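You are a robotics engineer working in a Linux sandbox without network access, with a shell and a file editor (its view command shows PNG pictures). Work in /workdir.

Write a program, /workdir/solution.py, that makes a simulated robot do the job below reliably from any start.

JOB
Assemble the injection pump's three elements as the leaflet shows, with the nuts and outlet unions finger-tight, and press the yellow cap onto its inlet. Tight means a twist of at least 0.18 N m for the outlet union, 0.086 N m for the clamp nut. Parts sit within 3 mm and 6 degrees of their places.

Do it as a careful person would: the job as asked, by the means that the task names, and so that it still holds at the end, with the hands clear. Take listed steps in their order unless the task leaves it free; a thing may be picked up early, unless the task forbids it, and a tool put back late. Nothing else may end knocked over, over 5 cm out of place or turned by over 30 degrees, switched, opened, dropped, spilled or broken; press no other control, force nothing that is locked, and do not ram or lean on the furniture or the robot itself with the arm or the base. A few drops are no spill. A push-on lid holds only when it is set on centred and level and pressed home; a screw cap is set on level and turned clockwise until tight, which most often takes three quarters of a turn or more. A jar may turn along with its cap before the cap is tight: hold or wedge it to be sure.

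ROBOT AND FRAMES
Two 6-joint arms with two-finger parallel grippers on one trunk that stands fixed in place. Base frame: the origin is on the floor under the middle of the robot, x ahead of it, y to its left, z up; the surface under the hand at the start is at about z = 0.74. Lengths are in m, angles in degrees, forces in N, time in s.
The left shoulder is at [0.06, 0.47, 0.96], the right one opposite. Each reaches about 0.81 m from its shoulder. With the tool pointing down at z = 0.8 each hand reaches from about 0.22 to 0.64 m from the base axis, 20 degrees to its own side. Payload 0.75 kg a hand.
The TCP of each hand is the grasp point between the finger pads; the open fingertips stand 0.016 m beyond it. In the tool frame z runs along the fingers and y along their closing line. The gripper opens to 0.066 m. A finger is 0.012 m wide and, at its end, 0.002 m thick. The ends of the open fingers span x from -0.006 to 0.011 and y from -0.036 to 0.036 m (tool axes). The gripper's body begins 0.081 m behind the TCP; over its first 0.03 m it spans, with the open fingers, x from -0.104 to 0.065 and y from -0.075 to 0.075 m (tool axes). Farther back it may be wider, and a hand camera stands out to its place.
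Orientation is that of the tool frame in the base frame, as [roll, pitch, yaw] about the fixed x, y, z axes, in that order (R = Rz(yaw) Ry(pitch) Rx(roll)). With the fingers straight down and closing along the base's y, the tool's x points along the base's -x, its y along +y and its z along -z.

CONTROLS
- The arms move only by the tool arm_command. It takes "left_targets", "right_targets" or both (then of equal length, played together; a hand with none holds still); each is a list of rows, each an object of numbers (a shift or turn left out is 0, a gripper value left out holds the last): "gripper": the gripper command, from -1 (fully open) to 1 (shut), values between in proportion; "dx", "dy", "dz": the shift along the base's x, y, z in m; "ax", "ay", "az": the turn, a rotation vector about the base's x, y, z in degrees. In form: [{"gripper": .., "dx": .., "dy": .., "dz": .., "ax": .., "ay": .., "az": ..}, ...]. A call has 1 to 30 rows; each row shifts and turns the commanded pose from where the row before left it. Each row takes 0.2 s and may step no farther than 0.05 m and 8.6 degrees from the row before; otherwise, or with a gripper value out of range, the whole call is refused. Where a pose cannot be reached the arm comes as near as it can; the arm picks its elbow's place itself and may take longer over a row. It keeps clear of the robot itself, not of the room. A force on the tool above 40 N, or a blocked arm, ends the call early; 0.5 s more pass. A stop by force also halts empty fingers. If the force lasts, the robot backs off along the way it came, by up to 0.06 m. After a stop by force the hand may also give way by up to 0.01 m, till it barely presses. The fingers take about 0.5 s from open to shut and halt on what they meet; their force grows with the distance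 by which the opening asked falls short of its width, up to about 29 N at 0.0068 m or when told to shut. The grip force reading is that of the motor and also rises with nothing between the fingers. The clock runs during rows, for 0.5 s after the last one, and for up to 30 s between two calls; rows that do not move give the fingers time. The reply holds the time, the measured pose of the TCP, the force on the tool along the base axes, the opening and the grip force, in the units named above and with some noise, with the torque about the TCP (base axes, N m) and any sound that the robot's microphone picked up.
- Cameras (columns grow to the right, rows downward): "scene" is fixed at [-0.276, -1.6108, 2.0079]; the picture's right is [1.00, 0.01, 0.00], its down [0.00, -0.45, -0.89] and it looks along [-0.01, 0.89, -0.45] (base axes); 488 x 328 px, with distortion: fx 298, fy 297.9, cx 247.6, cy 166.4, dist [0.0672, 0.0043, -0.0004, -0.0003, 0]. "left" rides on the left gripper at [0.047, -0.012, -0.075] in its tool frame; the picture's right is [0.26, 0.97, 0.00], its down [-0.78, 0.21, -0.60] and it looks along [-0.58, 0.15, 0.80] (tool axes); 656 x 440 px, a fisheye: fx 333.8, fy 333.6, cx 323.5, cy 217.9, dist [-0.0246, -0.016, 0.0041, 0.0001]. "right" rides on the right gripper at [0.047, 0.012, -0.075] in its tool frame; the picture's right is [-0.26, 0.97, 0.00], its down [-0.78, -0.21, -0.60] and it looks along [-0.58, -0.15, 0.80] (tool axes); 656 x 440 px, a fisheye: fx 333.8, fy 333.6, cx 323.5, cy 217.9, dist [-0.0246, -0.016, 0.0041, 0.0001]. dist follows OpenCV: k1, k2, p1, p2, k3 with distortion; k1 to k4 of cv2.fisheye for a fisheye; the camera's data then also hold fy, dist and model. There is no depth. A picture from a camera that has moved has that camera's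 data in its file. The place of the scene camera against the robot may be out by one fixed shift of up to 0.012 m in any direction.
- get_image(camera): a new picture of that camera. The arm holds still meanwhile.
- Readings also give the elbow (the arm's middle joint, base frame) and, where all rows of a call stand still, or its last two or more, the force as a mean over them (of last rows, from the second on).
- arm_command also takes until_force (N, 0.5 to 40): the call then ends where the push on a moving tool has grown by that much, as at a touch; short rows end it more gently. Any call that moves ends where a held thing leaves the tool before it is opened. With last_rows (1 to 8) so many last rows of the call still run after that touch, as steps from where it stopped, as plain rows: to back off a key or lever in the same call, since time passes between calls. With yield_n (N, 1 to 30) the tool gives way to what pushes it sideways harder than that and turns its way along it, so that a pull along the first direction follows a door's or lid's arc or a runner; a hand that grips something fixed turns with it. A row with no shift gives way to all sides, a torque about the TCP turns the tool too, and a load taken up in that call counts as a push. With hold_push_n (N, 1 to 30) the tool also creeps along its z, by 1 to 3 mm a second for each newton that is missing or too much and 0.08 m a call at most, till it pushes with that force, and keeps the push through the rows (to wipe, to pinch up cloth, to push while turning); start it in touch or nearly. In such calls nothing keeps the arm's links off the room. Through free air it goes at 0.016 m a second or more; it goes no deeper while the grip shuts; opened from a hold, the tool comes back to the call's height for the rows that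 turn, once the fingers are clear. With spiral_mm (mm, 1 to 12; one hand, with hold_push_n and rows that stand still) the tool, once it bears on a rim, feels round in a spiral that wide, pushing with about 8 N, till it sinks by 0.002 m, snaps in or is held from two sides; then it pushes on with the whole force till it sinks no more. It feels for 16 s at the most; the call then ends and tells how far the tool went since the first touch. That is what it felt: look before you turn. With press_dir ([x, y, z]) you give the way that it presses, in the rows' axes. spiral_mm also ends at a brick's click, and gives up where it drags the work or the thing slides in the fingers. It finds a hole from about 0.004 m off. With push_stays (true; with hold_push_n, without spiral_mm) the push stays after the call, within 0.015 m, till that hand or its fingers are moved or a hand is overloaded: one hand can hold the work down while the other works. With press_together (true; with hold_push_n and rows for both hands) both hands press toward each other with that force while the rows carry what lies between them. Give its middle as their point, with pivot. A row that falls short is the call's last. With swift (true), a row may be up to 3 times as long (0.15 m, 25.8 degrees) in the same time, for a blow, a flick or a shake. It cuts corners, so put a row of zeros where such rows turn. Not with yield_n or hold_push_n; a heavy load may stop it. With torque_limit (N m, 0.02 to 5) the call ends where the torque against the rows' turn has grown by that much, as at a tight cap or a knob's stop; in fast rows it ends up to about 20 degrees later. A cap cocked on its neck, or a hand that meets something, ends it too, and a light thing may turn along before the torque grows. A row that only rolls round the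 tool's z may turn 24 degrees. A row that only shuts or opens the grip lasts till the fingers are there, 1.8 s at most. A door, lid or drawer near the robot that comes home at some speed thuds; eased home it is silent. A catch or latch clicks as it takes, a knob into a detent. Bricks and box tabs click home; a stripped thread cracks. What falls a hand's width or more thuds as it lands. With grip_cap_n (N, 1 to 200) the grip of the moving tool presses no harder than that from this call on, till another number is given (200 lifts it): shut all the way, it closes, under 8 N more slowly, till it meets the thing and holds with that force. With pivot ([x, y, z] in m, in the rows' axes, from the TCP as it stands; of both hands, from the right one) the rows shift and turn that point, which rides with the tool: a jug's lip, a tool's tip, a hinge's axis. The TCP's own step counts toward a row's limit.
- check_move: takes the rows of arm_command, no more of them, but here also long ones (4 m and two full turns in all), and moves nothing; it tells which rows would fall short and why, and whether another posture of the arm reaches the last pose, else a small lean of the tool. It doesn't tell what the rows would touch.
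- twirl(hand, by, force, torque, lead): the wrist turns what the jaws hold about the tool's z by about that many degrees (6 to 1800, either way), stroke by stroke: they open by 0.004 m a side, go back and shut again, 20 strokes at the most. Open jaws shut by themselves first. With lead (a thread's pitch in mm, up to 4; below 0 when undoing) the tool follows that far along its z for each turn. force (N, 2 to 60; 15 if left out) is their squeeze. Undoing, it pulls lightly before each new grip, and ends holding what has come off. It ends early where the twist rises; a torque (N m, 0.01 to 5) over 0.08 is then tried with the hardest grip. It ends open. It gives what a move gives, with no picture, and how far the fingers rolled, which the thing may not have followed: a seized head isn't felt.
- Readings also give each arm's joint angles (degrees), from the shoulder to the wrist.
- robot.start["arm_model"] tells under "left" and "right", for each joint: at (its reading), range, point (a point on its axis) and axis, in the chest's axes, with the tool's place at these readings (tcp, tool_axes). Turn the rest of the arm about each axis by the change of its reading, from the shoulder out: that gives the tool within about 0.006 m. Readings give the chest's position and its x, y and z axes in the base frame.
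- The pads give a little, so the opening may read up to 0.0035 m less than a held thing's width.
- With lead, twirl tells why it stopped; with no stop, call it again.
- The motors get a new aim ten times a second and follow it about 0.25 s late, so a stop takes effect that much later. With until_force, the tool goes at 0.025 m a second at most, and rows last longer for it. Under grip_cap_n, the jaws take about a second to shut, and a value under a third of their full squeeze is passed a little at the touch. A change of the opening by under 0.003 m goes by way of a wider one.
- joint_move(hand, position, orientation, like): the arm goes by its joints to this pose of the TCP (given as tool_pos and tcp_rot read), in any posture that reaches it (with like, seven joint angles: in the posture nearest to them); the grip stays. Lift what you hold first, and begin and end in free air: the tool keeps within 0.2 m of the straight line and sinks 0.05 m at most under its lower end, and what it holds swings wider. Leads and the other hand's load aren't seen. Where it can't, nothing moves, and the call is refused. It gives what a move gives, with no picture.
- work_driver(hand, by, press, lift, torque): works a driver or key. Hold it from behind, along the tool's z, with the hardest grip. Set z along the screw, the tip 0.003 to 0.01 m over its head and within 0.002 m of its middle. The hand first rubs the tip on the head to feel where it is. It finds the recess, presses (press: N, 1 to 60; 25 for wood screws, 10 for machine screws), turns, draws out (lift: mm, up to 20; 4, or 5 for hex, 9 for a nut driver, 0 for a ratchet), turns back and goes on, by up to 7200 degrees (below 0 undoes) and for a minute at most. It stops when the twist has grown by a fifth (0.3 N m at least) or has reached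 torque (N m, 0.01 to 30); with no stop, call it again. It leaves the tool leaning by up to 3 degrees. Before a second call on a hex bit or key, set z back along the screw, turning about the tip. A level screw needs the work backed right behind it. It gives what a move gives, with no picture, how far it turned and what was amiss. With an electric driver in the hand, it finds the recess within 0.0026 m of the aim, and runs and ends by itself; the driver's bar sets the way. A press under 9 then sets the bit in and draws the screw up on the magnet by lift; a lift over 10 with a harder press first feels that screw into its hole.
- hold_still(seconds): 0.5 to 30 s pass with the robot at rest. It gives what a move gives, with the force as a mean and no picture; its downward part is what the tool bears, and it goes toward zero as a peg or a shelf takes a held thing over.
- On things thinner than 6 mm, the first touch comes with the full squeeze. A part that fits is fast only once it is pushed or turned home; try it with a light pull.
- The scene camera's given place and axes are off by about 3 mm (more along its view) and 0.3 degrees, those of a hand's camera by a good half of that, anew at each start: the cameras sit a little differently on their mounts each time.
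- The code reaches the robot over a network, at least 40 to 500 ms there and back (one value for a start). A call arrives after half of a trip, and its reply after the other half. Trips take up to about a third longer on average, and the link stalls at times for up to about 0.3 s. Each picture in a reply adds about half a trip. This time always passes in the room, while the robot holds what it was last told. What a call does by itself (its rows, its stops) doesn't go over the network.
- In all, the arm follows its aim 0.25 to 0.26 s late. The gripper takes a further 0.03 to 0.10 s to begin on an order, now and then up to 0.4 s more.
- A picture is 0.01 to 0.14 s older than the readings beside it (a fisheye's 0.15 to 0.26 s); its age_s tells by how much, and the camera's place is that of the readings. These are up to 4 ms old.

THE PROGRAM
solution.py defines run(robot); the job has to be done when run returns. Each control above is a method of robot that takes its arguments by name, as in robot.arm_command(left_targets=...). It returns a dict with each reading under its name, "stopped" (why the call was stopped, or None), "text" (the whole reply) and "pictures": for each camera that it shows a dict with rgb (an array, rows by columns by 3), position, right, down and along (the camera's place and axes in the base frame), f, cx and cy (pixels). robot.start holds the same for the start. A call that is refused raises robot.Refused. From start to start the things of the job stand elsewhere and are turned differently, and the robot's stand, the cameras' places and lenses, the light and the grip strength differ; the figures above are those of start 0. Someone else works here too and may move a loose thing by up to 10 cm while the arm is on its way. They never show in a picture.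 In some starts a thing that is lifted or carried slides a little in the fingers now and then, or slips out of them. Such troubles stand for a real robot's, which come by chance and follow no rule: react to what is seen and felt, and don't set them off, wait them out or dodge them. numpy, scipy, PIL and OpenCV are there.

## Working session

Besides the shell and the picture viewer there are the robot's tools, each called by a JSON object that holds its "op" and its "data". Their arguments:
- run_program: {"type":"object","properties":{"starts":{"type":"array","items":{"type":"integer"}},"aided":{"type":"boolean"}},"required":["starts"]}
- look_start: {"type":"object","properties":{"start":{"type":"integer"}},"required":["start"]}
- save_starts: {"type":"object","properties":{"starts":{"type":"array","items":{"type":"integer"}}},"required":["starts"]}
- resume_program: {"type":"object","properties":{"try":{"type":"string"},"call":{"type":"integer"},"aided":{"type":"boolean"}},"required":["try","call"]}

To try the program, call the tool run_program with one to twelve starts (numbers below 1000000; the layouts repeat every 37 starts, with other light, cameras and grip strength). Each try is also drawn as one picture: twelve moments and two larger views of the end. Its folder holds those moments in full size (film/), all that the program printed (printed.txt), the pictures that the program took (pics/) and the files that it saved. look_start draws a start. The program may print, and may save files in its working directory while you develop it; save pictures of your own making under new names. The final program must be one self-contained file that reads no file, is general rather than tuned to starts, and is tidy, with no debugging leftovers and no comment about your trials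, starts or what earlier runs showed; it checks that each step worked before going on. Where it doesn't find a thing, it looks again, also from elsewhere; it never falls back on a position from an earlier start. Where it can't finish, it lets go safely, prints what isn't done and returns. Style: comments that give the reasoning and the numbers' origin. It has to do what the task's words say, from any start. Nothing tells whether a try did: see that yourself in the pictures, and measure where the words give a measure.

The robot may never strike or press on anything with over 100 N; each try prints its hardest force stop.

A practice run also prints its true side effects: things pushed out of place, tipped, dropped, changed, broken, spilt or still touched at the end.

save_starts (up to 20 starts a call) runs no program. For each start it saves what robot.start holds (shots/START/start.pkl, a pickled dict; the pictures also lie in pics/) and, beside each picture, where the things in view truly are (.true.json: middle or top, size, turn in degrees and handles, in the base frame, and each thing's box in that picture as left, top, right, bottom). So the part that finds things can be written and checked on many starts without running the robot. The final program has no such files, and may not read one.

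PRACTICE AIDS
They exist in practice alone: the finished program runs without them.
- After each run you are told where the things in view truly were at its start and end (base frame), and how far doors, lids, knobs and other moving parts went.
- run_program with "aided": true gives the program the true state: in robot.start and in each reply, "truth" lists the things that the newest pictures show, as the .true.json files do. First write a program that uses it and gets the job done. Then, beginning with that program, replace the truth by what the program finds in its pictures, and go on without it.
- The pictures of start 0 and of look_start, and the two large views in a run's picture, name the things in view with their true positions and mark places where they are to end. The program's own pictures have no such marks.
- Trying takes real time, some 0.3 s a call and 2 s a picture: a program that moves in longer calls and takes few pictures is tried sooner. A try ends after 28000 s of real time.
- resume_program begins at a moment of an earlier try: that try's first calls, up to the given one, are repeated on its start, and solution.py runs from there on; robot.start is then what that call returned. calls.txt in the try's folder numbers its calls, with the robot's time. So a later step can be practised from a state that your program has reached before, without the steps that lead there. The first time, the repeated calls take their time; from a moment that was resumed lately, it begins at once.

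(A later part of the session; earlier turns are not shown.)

View /workdir/pics/m1.png

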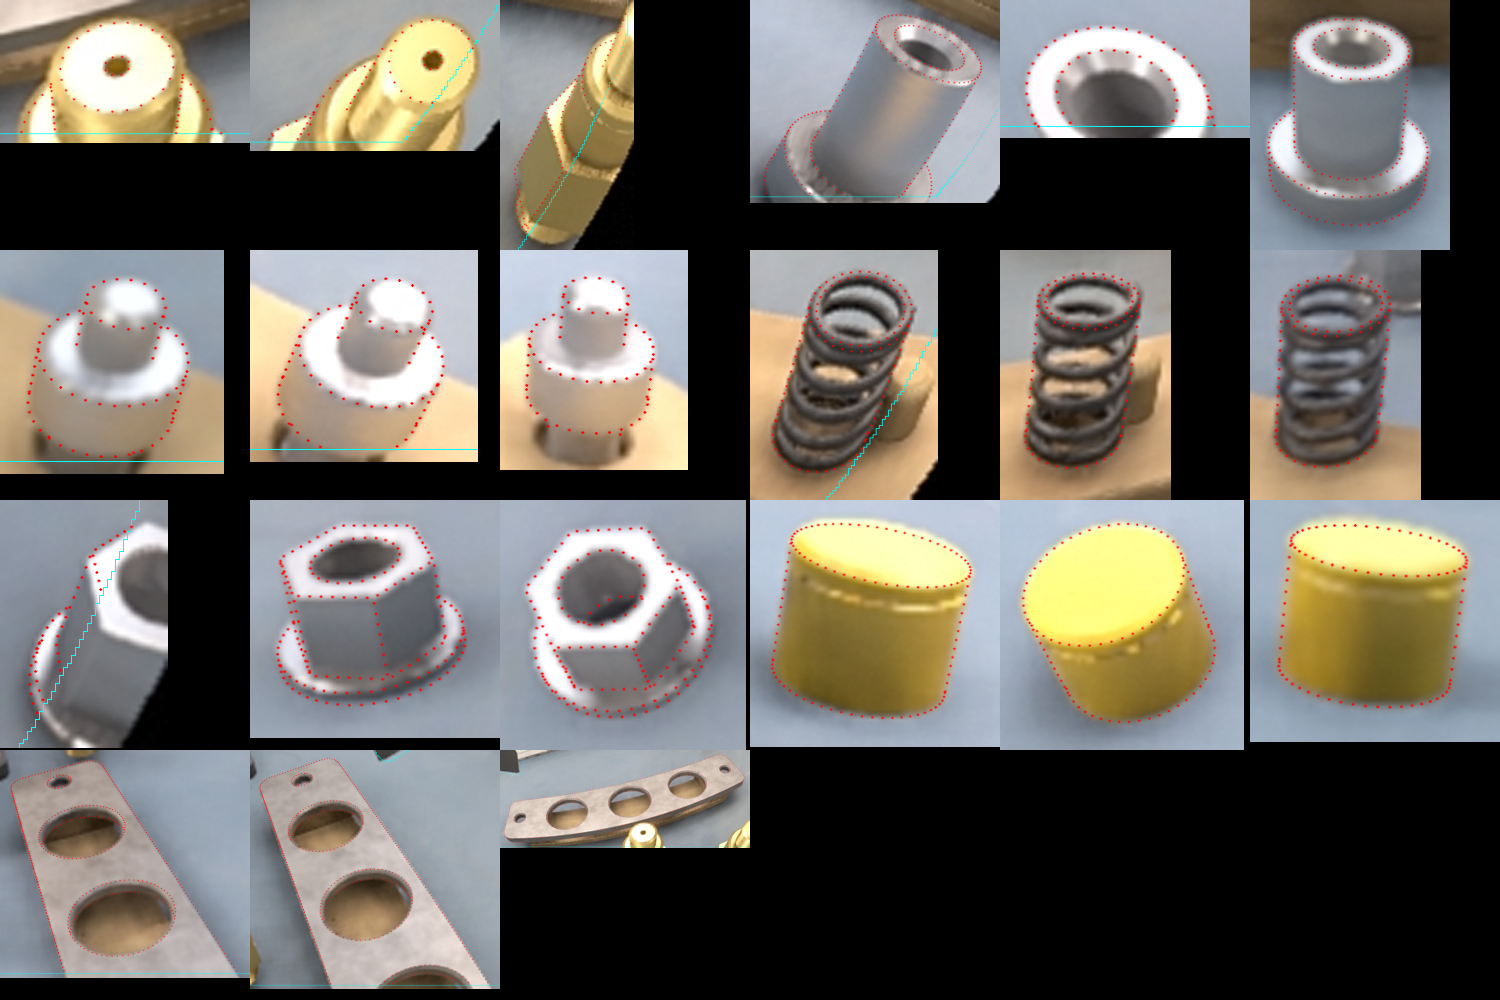

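```bash
cd /workdir; ls; ls src dev runs; wc -l src/*.py
```

```text
__pycache__
build.py
dev
lib.py
mont.py
pics
runs
shots
solution.py
src
start0
tab.py
dev:
__pycache__
bot.py
cam.py
dbg.py
dims.py
fing.py
gauge.py
gauge2.py
kfit.py
kin.py
kres.py
pba.py
pose0.pkl
pose1.pkl
pumpdim.pkl
sfm.py
sfm0.pkl
sfm1.log
sfm1.pkl
sight.pkl
t1.py
t10.py
t11.py
t12.py
t13.py
t2.py
t3.py
t4.py
t5.py
t6.py
t7.py
t8.py
t9.py
tap.py
truth0.pkl
view.py
vv.py

runs:
002_start1
003_start0
004_start0
005_start0
005_start1
006_start0
006_start1
007_start0
008_start0

src:
10_kin.py
20_shape.py
22_view.py
24_fit.py
26_models.py
30_arm.py
  137 src/10_kin.py
  135 src/20_shape.py
   71 src/22_view.py
   79 src/24_fit.py
   38 src/26_models.py
   78 src/30_arm.py
  538 total
```

```bash
cd /workdir; cat src/*.py; cat build.py
```

```text
import itertools

import cv2
import numpy as np
from scipy.spatial.transform import Rotation

MM = 0.001
DEG = np.pi / 180
UP = np.array([0.0, 0.0, 1.0])
HANDS = ('left', 'right')


# ---------------------------------------------------------------- poses and kinematics

def rot_x(a):
    c, s = np.cos(a), np.sin(a)
    return np.array([[1, 0, 0], [0, c, -s], [0, s, c]])


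def rot_y(a):
    c, s = np.cos(a), np.sin(a)
    return np.array([[c, 0, s], [0, 1, 0], [-s, 0, c]])


def rot_z(a):
    c, s = np.cos(a), np.sin(a)
    return np.array([[c, -s, 0], [s, c, 0], [0, 0, 1]])


def turn(vector):
    return cv2.Rodrigues(np.array(vector, float))[0]


def turn_of(matrix):
    return Rotation.from_matrix(matrix).as_rotvec()


def pose(place=(0, 0, 0), axes=np.eye(3)):
    out = np.eye(4)
    out[:3, :3], out[:3, 3] = axes, place
    return out


def inverse(p):
    return pose(-p[:3, :3].T @ p[:3, 3], p[:3, :3].T)


def apply(p, points):
    return np.asarray(points) @ p[:3, :3].T + p[:3, 3]


def nudge(p, twist):
    """The pose shifted by twist[:3] and turned about its own origin by twist[3:] (outer axes)."""
    return pose(p[:3, 3] + twist[:3], turn(twist[3:]) @ p[:3, :3])


def gap(p, ref):
    """The twist that nudges ref into p."""
    return np.r_[p[:3, 3] - ref[:3, 3], turn_of(p[:3, :3] @ ref[:3, :3].T)]


def lifted(p, height):
    return pose(p[:3, 3] + height * UP, p[:3, :3])


def yaw_of(p):
    return np.arctan2(p[1, 0] - p[0, 1], p[0, 0] + p[1, 1])


def wrap(angle, period=2 * np.pi):
    return (angle + period / 2) % period - period / 2


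def leaning(heading, lean):
    """Tool axes that lean from straight down toward a heading, with the camera underneath."""
    return rot_z(heading) @ rot_y(np.pi - lean)


# Link sizes as robot.start["arm_model"] gives them. The arms mirror each other.
MIRROR = {'left': -1.0, 'right': 1.0}
SHOULDER = {'left': np.array([0.06, 0.47, 0.96]), 'right': np.array([0.06, -0.47, 0.96])}
UPPER_ARM = np.array([0.06, 0.0, 0.3])
FOREARM = 0.3
WRIST_TO_TCP = 0.1997


def chain(hand, q):
    """Tool pose, elbow and wrist centre for six joint angles."""
    m = MIRROR[hand]
    upper = rot_z(m * q[0]) @ rot_y(q[1])
    fore = upper @ rot_y(q[2])
    elbow = SHOULDER[hand] + upper @ UPPER_ARM
    wrist = elbow + FOREARM * fore[:, 2]
    axes = fore @ rot_z(m * q[3]) @ rot_y(q[4]) @ rot_z(m * q[5])
    return pose(wrist + WRIST_TO_TCP * axes[:, 2], axes), elbow, wrist


def forward(hand, q):
    return chain(hand, q)[0]


def jacobian(hand, q):
    here = forward(hand, q)
    return np.array([gap(forward(hand, q + d), here) for d in np.eye(6) * 1e-5]).T / 1e-5


def backward(hand, tool):
    """Joint angles for a tool pose (elbow up, wrist bent down), or None beyond reach."""
    m = MIRROR[hand]
    w = tool[:3, 3] - WRIST_TO_TCP * tool[:3, 2] - SHOULDER[hand]
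    upper, crank = np.linalg.norm(UPPER_ARM), np.arctan2(UPPER_ARM[0], UPPER_ARM[2])
    cosine = (w @ w - upper ** 2 - FOREARM ** 2) / (2 * upper * FOREARM)
    if abs(cosine) > 1:
        return None
    bend, waist = np.arccos(cosine), np.arctan2(w[1], w[0])
    shoulder = (np.arctan2(np.hypot(w[0], w[1]), w[2]) - crank
                - np.arctan2(FOREARM * np.sin(bend), upper + FOREARM * np.cos(bend)))
    r = (rot_z(waist) @ rot_y(shoulder + bend + crank)).T @ tool[:3, :3]
    return np.array([m * waist, shoulder, bend + crank, m * np.arctan2(r[1, 2], r[0, 2]),
                     np.arccos(np.clip(r[2, 2], -1, 1)), m * np.arctan2(r[2, 1], -r[2, 0])])


def bearing(hand, point):
    """Heading from a shoulder to a point."""
    d = np.asarray(point) - SHOULDER[hand]
    return np.arctan2(d[1], d[0])


def read_joints(reply, hand):
    """Joint angles of a reply; they come in tenths of a degree, so the tool pose refines them."""
    coarse = np.radians(np.delete(reply[hand + '_joint angles'], 2))
    axes = Rotation.from_euler('xyz', reply[hand + '_tcp_rot'], degrees=True).as_matrix()
    miss = gap(pose(reply[hand + '_tool_pos'], axes), forward(hand, coarse))
    weight = np.r_[[1 / (0.1 * MM)] * 3, [1 / (0.06 * DEG)] * 3]
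    system = np.vstack([jacobian(hand, coarse) * weight[:, None], np.eye(6) / (0.06 * DEG)])
    return coarse + np.linalg.lstsq(system, np.r_[miss * weight, np.zeros(6)], rcond=None)[0]


# ---------------------------------------------------------------- shapes and their visible edges

def along_line(a, b, spacing):
    count = int(np.linalg.norm(b - a) / spacing + 0.7)
    return (a + np.outer(np.arange(count) + 0.5, b - a) / max(count, 1),
            np.tile((b - a) / np.linalg.norm(b - a), (count, 1)))


def along_ring(centre, radius, z, spacing):
    a = np.linspace(0, 2 * np.pi, max(8, int(2 * np.pi * radius / spacing)), endpoint=False)
    c, s = np.cos(a), np.sin(a)
    return np.c_[centre[0] + radius * c, centre[1] + radius * s, z + 0 * a], np.c_[-s, c, 0 * a]


class Prism:
    """An upright round or convex prism, perhaps with round holes. Built in mm, kept in m."""

    def __init__(self, low, high, diameter=None, corners=None, at=(0, 0), holes=(), rims=(True, True), sides=True):
        self.low, self.high, self.at = low * MM, high * MM, np.array(at, float) * MM
        self.radius = None if diameter is None else diameter * MM / 2
        self.corners = None if corners is None else np.array(corners, float) * MM + self.at
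        self.holes = [(np.array([x, y]) * MM + self.at, d * MM / 2) for x, y, d in holes]
        self.rims, self.sides = rims, sides     # which of its edges show clearly in pictures
        if corners is not None:
            self.runs = np.roll(self.corners, -1, 0) - self.corners
            self.normals = self.runs[:, ::-1] * [1, -1] / np.linalg.norm(self.runs, axis=1)[:, None]
            self.levels = (self.normals * self.corners).sum(1)

    def edges(self, eye, spacing):
        """Points and tangents along its rims, creases and outline as seen from eye."""
        out = []
        for z in itertools.compress((self.low, self.high), self.rims):
            if self.radius:
                out.append(along_ring(self.at, self.radius, z, spacing))
            else:
                out += [along_line(np.r_[c, z], np.r_[c + run, z], spacing) for c, run in zip(self.corners, self.runs)]
            out += [along_ring(centre, radius, z, spacing) for centre, radius in self.holes]
        uprights = []
        if self.sides and self.radius:
            d = eye[:2] - self.at
            if np.linalg.norm(d) > self.radius:
                swing = np.arccos(self.radius / np.linalg.norm(d))
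                uprights = [self.at + self.radius * np.array([np.cos(a), np.sin(a)])
                            for a in np.arctan2(d[1], d[0]) + np.array([swing, -swing])]
        elif self.sides:
            facing = self.normals @ eye[:2] > self.levels
            sharp = (self.normals * np.roll(self.normals, 1, 0)).sum(1) < np.cos(40 * DEG)
            uprights = self.corners[(facing != np.roll(facing, 1)) | (facing & sharp)]
        return out + [along_line(np.r_[foot, self.low], np.r_[foot, self.high], spacing) for foot in uprights]

    def hides(self, points, eye, skin=0.15 * MM):
        """Whether it lies between each point and the eye; the skin keeps its own edges in sight."""
        ray = eye - points + 1e-12

        def within(centre, radius):
            d = points[:, :2] - centre
            a, b = (ray[:, :2] ** 2).sum(1), (d * ray[:, :2]).sum(1)
            root = np.sqrt(np.maximum(b * b - a * ((d * d).sum(1) - radius ** 2), 0))
            return (-b - root) / a, (-b + root) / a

        ends = (np.array([[self.low + skin], [self.high - skin]]) - points[:, 2]) / ray[:, 2]
        enter, leave = np.maximum(ends.min(0), 0), np.minimum(ends.max(0), 1)
        if self.radius:
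            first, last = within(self.at, self.radius - skin)
        else:
            rate = ray[:, :2] @ self.normals.T + 1e-12
            cross = (self.levels - skin - points[:, :2] @ self.normals.T) / rate
            first, last = np.where(rate < 0, cross, -9).max(1), np.where(rate > 0, cross, 9).min(1)
        enter, leave = np.maximum(enter, first), np.minimum(leave, last)
        hidden = enter < leave
        for centre, radius in self.holes:
            first, last = within(centre, radius + skin)
            hidden &= (enter < first) | (leave > last)
        return hidden

    def distance(self, points):
        """About how far each point lies outside it (holes left aside)."""
        if self.radius:
            aside = np.linalg.norm(points[..., :2] - self.at, axis=-1) - self.radius
        else:
            aside = (points[..., :2] @ self.normals.T - self.levels).max(-1)
        beyond = np.maximum(self.low - points[..., 2], points[..., 2] - self.high)
        return np.hypot(np.maximum(aside, 0), np.maximum(beyond, 0)) + np.minimum(np.maximum(aside, beyond), 0)


class Mark:
    """Lines drawn on a shape, given by the corners of a closed figure in mm. It hides nothing."""

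    def __init__(self, corners):
        self.corners = np.array(corners, float) * MM

    def edges(self, eye, spacing):
        return [along_line(a, b, spacing) for a, b in zip(self.corners, np.roll(self.corners, -1, 0))]

    def hides(self, points, eye):
        return np.zeros(len(points), bool)


def oblong(length, width, radius=0):
    """Corners, anticlockwise, of a rectangle with rounded corners."""
    steps = np.linspace(0, np.pi / 2, 5 if radius else 1)
    return [(sx * (length / 2 - radius) + radius * np.cos(a + k * np.pi / 2),
             sy * (width / 2 - radius) + radius * np.sin(a + k * np.pi / 2))
            for k, (sx, sy) in enumerate([(1, 1), (-1, 1), (-1, -1), (1, -1)]) for a in steps]


def hexagon(across_flats):
    return [across_flats / np.sqrt(3) * np.array([np.cos(a), np.sin(a)]) for a in np.arange(6) * np.pi / 3]


def hidden_by(prisms, placed, points, eye):
    back = inverse(placed)
    points, eye = apply(back, points), apply(back, eye)
    hidden = np.zeros(len(points), bool)
    for prism in prisms:
        hidden |= prism.hides(points, eye)
    return hidden


def visible_edges(prisms, eye, spacing):
    """Edge points and tangents, in the shape's own frame, that the shape itself leaves in sight."""
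    pieces = [piece for prism in prisms for piece in prism.edges(eye, spacing)]
    points, tangents = (np.vstack(column) for column in zip(*pieces))
    seen = ~hidden_by(prisms, np.eye(4), points, eye)
    return points[seen], tangents[seen]


def lozenge(middle, end, reach):
    """Outline round a middle circle and two smaller ones at x = +-reach (diameters)."""
    flank = np.arccos((middle - end) / 2 / reach)
    half = [(reach + end / 2 * np.cos(a), end / 2 * np.sin(a)) for a in np.linspace(-flank, flank, 9)]
    half += [(middle / 2 * np.cos(a), middle / 2 * np.sin(a)) for a in np.linspace(flank, np.pi - flank, 5)]
    return np.vstack([half, -np.array(half)])


# ---------------------------------------------------------------- pictures

class View:
    """A fisheye picture with the camera's pose and the pixels that show the scene."""

    def __init__(self, picture, camera):
        self.camera = camera
        self.rgb = picture['rgb'].astype(np.float32)
        self.focal = np.array([picture['f'], picture['fy']])
        self.centre = np.array([picture['cx'], picture['cy']])
        self.bend = np.r_[picture['dist'][::-1], 1.0]
        self.smooth = cv2.GaussianBlur(self.rgb, (0, 0), 0.6)
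        rows, columns = np.indices(self.rgb.shape[:2])
        # The lens circle darkens the corners from about 335 px off the middle.
        self.clear = (np.hypot(columns - self.centre[0], rows - self.centre[1]) < 335).astype(np.uint8)
        self.clear[:3] = self.clear[-3:] = self.clear[:, :3] = self.clear[:, -3:] = 0

    def pixels(self, local):
        """Pixels of points given in the camera's frame."""
        off = np.hypot(local[..., 0], local[..., 1]) + 1e-12
        angle = np.minimum(np.arctan2(off, local[..., 2]), 1.6)
        return local[..., :2] * (angle * np.polyval(self.bend, angle ** 2) / off)[..., None] * self.focal + self.centre

    def project(self, points):
        return self.pixels(apply(inverse(self.camera), points))

    def rays(self, pixels):
        flat = (np.asarray(pixels) - self.centre) / self.focal
        off = np.linalg.norm(flat, axis=-1) + 1e-12
        angle = off
        for _ in range(6):
            angle = off / np.polyval(self.bend, angle ** 2)
        local = np.concatenate([flat * (np.sin(angle) / off)[..., None], np.cos(angle)[..., None]], -1)
        return local @ self.camera[:3, :3].T

    def on_level(self, pixels, height):
        rays, eye = self.rays(pixels), self.camera[:3, 3]
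        return eye + rays * ((height - eye[2]) / np.minimum(rays[..., 2], -1e-3))[..., None]

    @staticmethod
    def sample(image, pixels, how=cv2.INTER_LINEAR):
        flat = np.asarray(pixels, np.float32).reshape(-1, 2)
        padded = np.zeros((-(-max(len(flat), 1) // 512) * 512, 2), np.float32)
        padded[:len(flat)] = flat
        values = cv2.remap(image, padded.reshape(-1, 512, 2), None, how)
        return values.reshape(len(padded), -1)[:len(flat)].reshape(np.shape(pixels)[:-1] + image.shape[2:])

    def shows(self, pixels):
        return self.sample(self.clear, pixels, cv2.INTER_NEAREST) > 0

    def normals(self, points, tangents):
        pixels = self.project(points)
        along = self.project(points + 0.1 * MM * tangents) - pixels
        along /= np.linalg.norm(along, axis=-1, keepdims=True) + 1e-12
        return pixels, along[..., ::-1] * [1, -1]

    def steps(self, pixels, normals, reach, keep=3):
        """The strongest colour steps across each edge point: offset (px), contrast and brighter side."""
        across = np.arange(-reach - 1.5, reach + 1.6, 0.5)
        spots = (pixels[:, None, None] + across[:, None, None] * normals[:, None, None]
                 + np.array([-1.0, 0.0, 1.0])[:, None] * (normals[:, ::-1] * [1, -1])[:, None, None])
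        profile = self.sample(self.smooth, spots, cv2.INTER_CUBIC).mean(2)
        change = profile[:, 2:] - profile[:, :-2]
        size = np.linalg.norm(change, axis=-1) / np.sqrt(3)
        left, middle, right = size[:, :-2], size[:, 1:-1], size[:, 2:]
        peak = np.where((middle >= left) & (middle > right) & self.shows(spots[:, 2:-2, 1]), middle, 0)
        fine = across[2:-2] + 0.25 * (left - right) / np.minimum(left - 2 * middle + right, -1e-6)
        best = np.argsort(-peak, axis=1)[:, :keep]
        return [np.take_along_axis(a, best, 1) for a in (fine, peak, np.sign(change.sum(-1))[:, 1:-1])]

    def cover(self, points, margin):
        """Blank out the convex body spanned by these points (camera frame), and margin px round it."""
        mix = np.linspace(0, 1, 9)[:, None, None, None]
        chords = (mix * points[:, None] + (1 - mix) * points[None]).reshape(9, -1, 3)
        chords[..., 2] = np.maximum(chords[..., 2], 1 * MM)
        hull = cv2.convexHull(np.round(self.pixels(chords.reshape(-1, 3))).astype(np.int32))
        cv2.fillConvexPoly(self.clear, hull, 0)
        cv2.polylines(self.clear, [hull], True, 0, 2 * margin + 1)


def edge_rows(view, prisms, placed, others=()):
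    """Edge points that the view should show: world points, pixels and picture normals."""
    eye = view.camera[:3, 3]
    spacing = 3.0 * np.linalg.norm(eye - placed[:3, 3]) / view.focal[0]
    points, tangents = visible_edges(prisms, apply(inverse(placed), eye), spacing)
    points, tangents = apply(placed, points), tangents @ placed[:3, :3].T
    pixels, normals = view.normals(points, tangents)
    seen = view.shows(pixels)
    for their_prisms, their_pose in others:
        seen[seen] = ~hidden_by(their_prisms, their_pose, points[seen], eye)
    return points[seen], pixels[seen], normals[seen]


def pixel_rates(view, points, normals, origin):
    """How far each edge point moves across its edge (px) per twist of the body about origin."""
    pixels = view.project(points)
    slope = np.stack([((view.project(points + d) - pixels) * normals).sum(1) for d in np.eye(3) * 1e-5], 1) / 1e-5
    return np.hstack([slope, np.cross(points - origin, slope)])


def firmness(contrast):
    """Trust in a colour step, 0 to 1: grain makes steps of up to about 3 grey levels per pixel."""
    return contrast ** 2 / (contrast ** 2 + 6.0 ** 2)


class Fit:
    """A body's pose refined until its edges lie on colour steps in one or more views."""

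    def __init__(self, views, prisms, start, prior, others=(), reaches=(5, 3, 2, 2), centre=None):
        """prior is the information (inverse covariance) of the twist away from centre (or start)."""
        self.pose, self.match, self.count, self.information = start, 0.0, 0, np.zeros((6, 6))
        centre = start if centre is None else centre
        bleed = 0.0     # bright sides bleed over dark ones by a part of a pixel
        for reach in reaches:
            found = []
            for view in views:
                points, pixels, normals = edge_rows(view, prisms, self.pose, others)
                if len(points):
                    found.append([pixel_rates(view, points, normals, self.pose[:3, 3]),
                                  *view.steps(pixels, normals, reach)])
            if not found:
                return
            rates, offsets, contrast, side = (np.vstack(column) for column in zip(*found))
            trust, away, step = firmness(contrast), gap(self.pose, centre), np.zeros(6)
            for spread in np.geomspace(0.6 * reach, max(0.55, 0.2 * reach), 6):
                misses = offsets + bleed * side - (rates @ step)[:, None]
                weights = trust / (1 + (misses / spread) ** 2) ** 2
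                best = np.arange(len(rates)), weights.argmax(1)
                rows = np.c_[rates, -side[best]]
                # Errors along one edge go together, so a point counts for less than its own scatter.
                normal = rows.T @ (rows * weights[best][:, None]) / 1.0 ** 2
                pull = rows.T @ (weights[best] * offsets[best]) / 1.0 ** 2
                normal[6, 6] += 1 / 0.3 ** 2
                whole = normal.copy()
                whole[:6, :6] += prior
                pull[:6] -= prior @ away
                *step, bleed = np.linalg.solve(whole, pull)
                step = np.array(step)
            self.pose = nudge(self.pose, step)
        self.information = normal[:6, :6] - np.outer(normal[:6, 6], normal[6, :6]) / normal[6, 6]
        self.count = len(rates)
        self.match = float((trust * np.exp(-0.5 * (misses / 0.8) ** 2)).max(1).mean())
        self.bleed = bleed


def firm(shift, tilt, spin=None):
    """Information of a pose known to these standard errors; shift may be one per axis."""
    return np.diag(1 / np.r_[np.ones(3) * shift, tilt, tilt, tilt if spin is None else spin] ** 2)


# ---------------------------------------------------------------- the gripper, the pump and its parts

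def finger_hulls(width):
    """Convex pieces of both fingers in the tool frame, as the hand cameras show them."""
    blade = [(x, y, 14.7) for x in (-1.2, 8.7) for y in (0.3, 1.6)]
    blade += [(18.5, 5.5, -33), (18.5, 24.5, -33), (-22, 6.5, -42), (-22, 27, -42)]
    blade += [(x, y, -58) for x in (-27, 18) for y in (8.2, 27)]
    knuckle = [(16.5 + 10 * np.cos(a), y, -48 + 10 * np.sin(a)) for a in np.arange(12) * np.pi / 6 for y in (7, 28)]
    root = list(itertools.product((-22, 20), (8.5, 29), (-56, -82)))
    return [(np.array(piece) * MM + [0, width / 2, 0]) * [1, side, 1]
            for piece in (blade, knuckle, root) for side in (-1, 1)]


# The pump's frame lies in the middle of its top face, with y along the row of elements.
ELEMENTS = (-50, 0, 50)
STUDS = (-90, 90)
PUMP_HEIGHT = 124 * MM
PLAIN = dict(rims=(False, False), sides=False)     # in the way, but with no sharp edges to go by
INLET = (-58, 72)
PUMP = [Prism(-20, 0, corners=oblong(63.1, 204.3, 5.3), holes=[(0, y, 25) for y in ELEMENTS],
              rims=(False, True), sides=False),
        *[Prism(0, 7.7, 17.7, at=(0, y)) for y in STUDS],
        *[Prism(7.7, 27.2, 7.6, at=(0, y)) for y in STUDS],
        *[Prism(0, 6, 5.8, at=(x, y), rims=(False, False)) for x in (-21, 21) for y in ELEMENTS],
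        Mark([(-35.4, y, z) for y, z in ((47.5, -8.4), (-91.2, -8.4), (-91.2, -36.9), (47.5, -36.9))]),
        Mark([(-35.4, y, z) for y, z in ((13.1, -13.3), (-57.1, -13.3), (-57.1, -33.3), (13.1, -33.3))]),
        Prism(-3, -2, 11.5, at=INLET, holes=[(0, 0, 5.5)], rims=(False, True), sides=False),
        Prism(-16.4, -3, 13.8, at=INLET, rims=(False, False)),
        Prism(-22, -16.4, corners=np.fliplr(hexagon(18.8))[::-1], at=INLET),
        Prism(-50, -22, 26, at=INLET, **PLAIN),
        Prism(-124, -118, corners=oblong(156, 306), at=(0, -17.5), **PLAIN),
        Prism(-116, -8, corners=oblong(70, 208), **PLAIN),
        Prism(-116, -42, corners=oblong(86, 208), **PLAIN),
        Prism(-116, -4, corners=oblong(90, 58), at=(0, -133), **PLAIN),
        Prism(-95, -55, corners=oblong(50, 40), at=(-60, -22), **PLAIN),
        Prism(-95, -50, corners=oblong(40, 40), at=(0, 124), **PLAIN)]


# ---------------------------------------------------------------- moving a soft arm precisely

class Arm:
    """One arm: its readings, their calibration, and moves that make up for the joints' friction."""

    def __init__(self, robot, hand):
        self.robot, self.hand = robot, hand
        self.offset = np.zeros(6)       # true joint angles minus readings
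        self.mount = np.eye(4)          # camera in the tool frame
        # A joint only moves once its command leads it by a certain angle. Rows: falling, rising.
        # These are typical values; every free move updates them.
        self.lead = np.array([[-0.15, -1.5, -0.6, -0.3, -0.4, -0.3],
                              [0.15, 0.3, 0.3, 0.3, 0.35, 0.3]]) * DEG
        self.note(robot.start)
        self.aim = self.q.copy()        # commanded joint angles
        self.aim_known = False

    def note(self, reply):
        self.reply = reply
        self.q = read_joints(reply, self.hand)
        self.width = reply[self.hand + '_grip_width']

    def tool(self):
        return forward(self.hand, self.q + self.offset)

    def joints_for(self, tool):
        q = backward(self.hand, tool)
        return None if q is None else q - self.offset

    def sync(self):
        """Rows add to the last command, which no reading gives; a joint move sets it anew."""
        aim = self.q + self.lead.mean(0)
        tool = forward(self.hand, aim)
        angles = Rotation.from_matrix(tool[:3, :3]).as_euler('xyz', degrees=True)
        self.note(self.robot.joint_move(hand=self.hand, position=list(tool[:3, 3]), orientation=list(angles),
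                                        like=list(np.insert(aim / DEG, 2, 0.0))))
        self.aim, self.aim_known = aim, True

    def play(self, aims, grips=None, **options):
        """Command these joint angles, one row each (split where a row would be too long)."""
        rows, before = [], forward(self.hand, self.aim)
        for k, aim in enumerate(aims):
            whole = gap(forward(self.hand, aim), before)
            parts = int(max(np.linalg.norm(whole[:3]) / 0.04, np.linalg.norm(whole[3:]) / (7 * DEG))) + 1
            for q in np.linspace(self.aim, aim, parts + 1)[1:]:
                after = forward(self.hand, q)
                step = gap(after, before) * np.repeat([1, 1 / DEG], 3)
                rows.append(dict(zip(('dx', 'dy', 'dz', 'ax', 'ay', 'az'), map(float, step))))
                if grips is not None and grips[k] is not None:
                    rows[-1]['gripper'] = float(grips[k])
                before = after
            self.aim = np.array(aim)
        for k in range(0, len(rows), 30):
            reply = self.robot.arm_command(**{self.hand + '_targets': rows[k:k + 30]}, **options)
            self.note(reply)
            if reply['stopped'] or any('out of reach' in key for key in reply):
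                self.aim, self.aim_known = self.q + self.lead.mean(0), False
                return False
        return True

    def follow(self, path, learn=True, slack=0.04 * DEG):
        """Run through joint angles, each joint's command leading it in the way it has to go."""
        aims, aim, reached = [], self.aim, self.q.copy()
        way = np.zeros(6, int)
        for q in path:
            moving = np.abs(q - reached) > slack
            way = np.where(moving, np.sign(q - reached), way).astype(int)
            reached = np.where(moving, q, reached)
            aim = np.where(way == 0, aim, reached + np.where(way > 0, self.lead[1], self.lead[0]))
            aims.append(aim)
        done = self.play(aims)
        if done and learn:
            short = np.clip(reached - self.q, -0.6 * DEG, 0.6 * DEG)
            self.lead[1] += np.where(way > 0, 0.6, 0.2) * short * (way != 0)
            self.lead[0] += np.where(way < 0, 0.6, 0.2) * short * (way != 0)
        return done

import glob
open('/workdir/lib.py','w').write(''.join(open(f).read() for f in sorted(glob.glob('/workdir/src/*.py'))))
```

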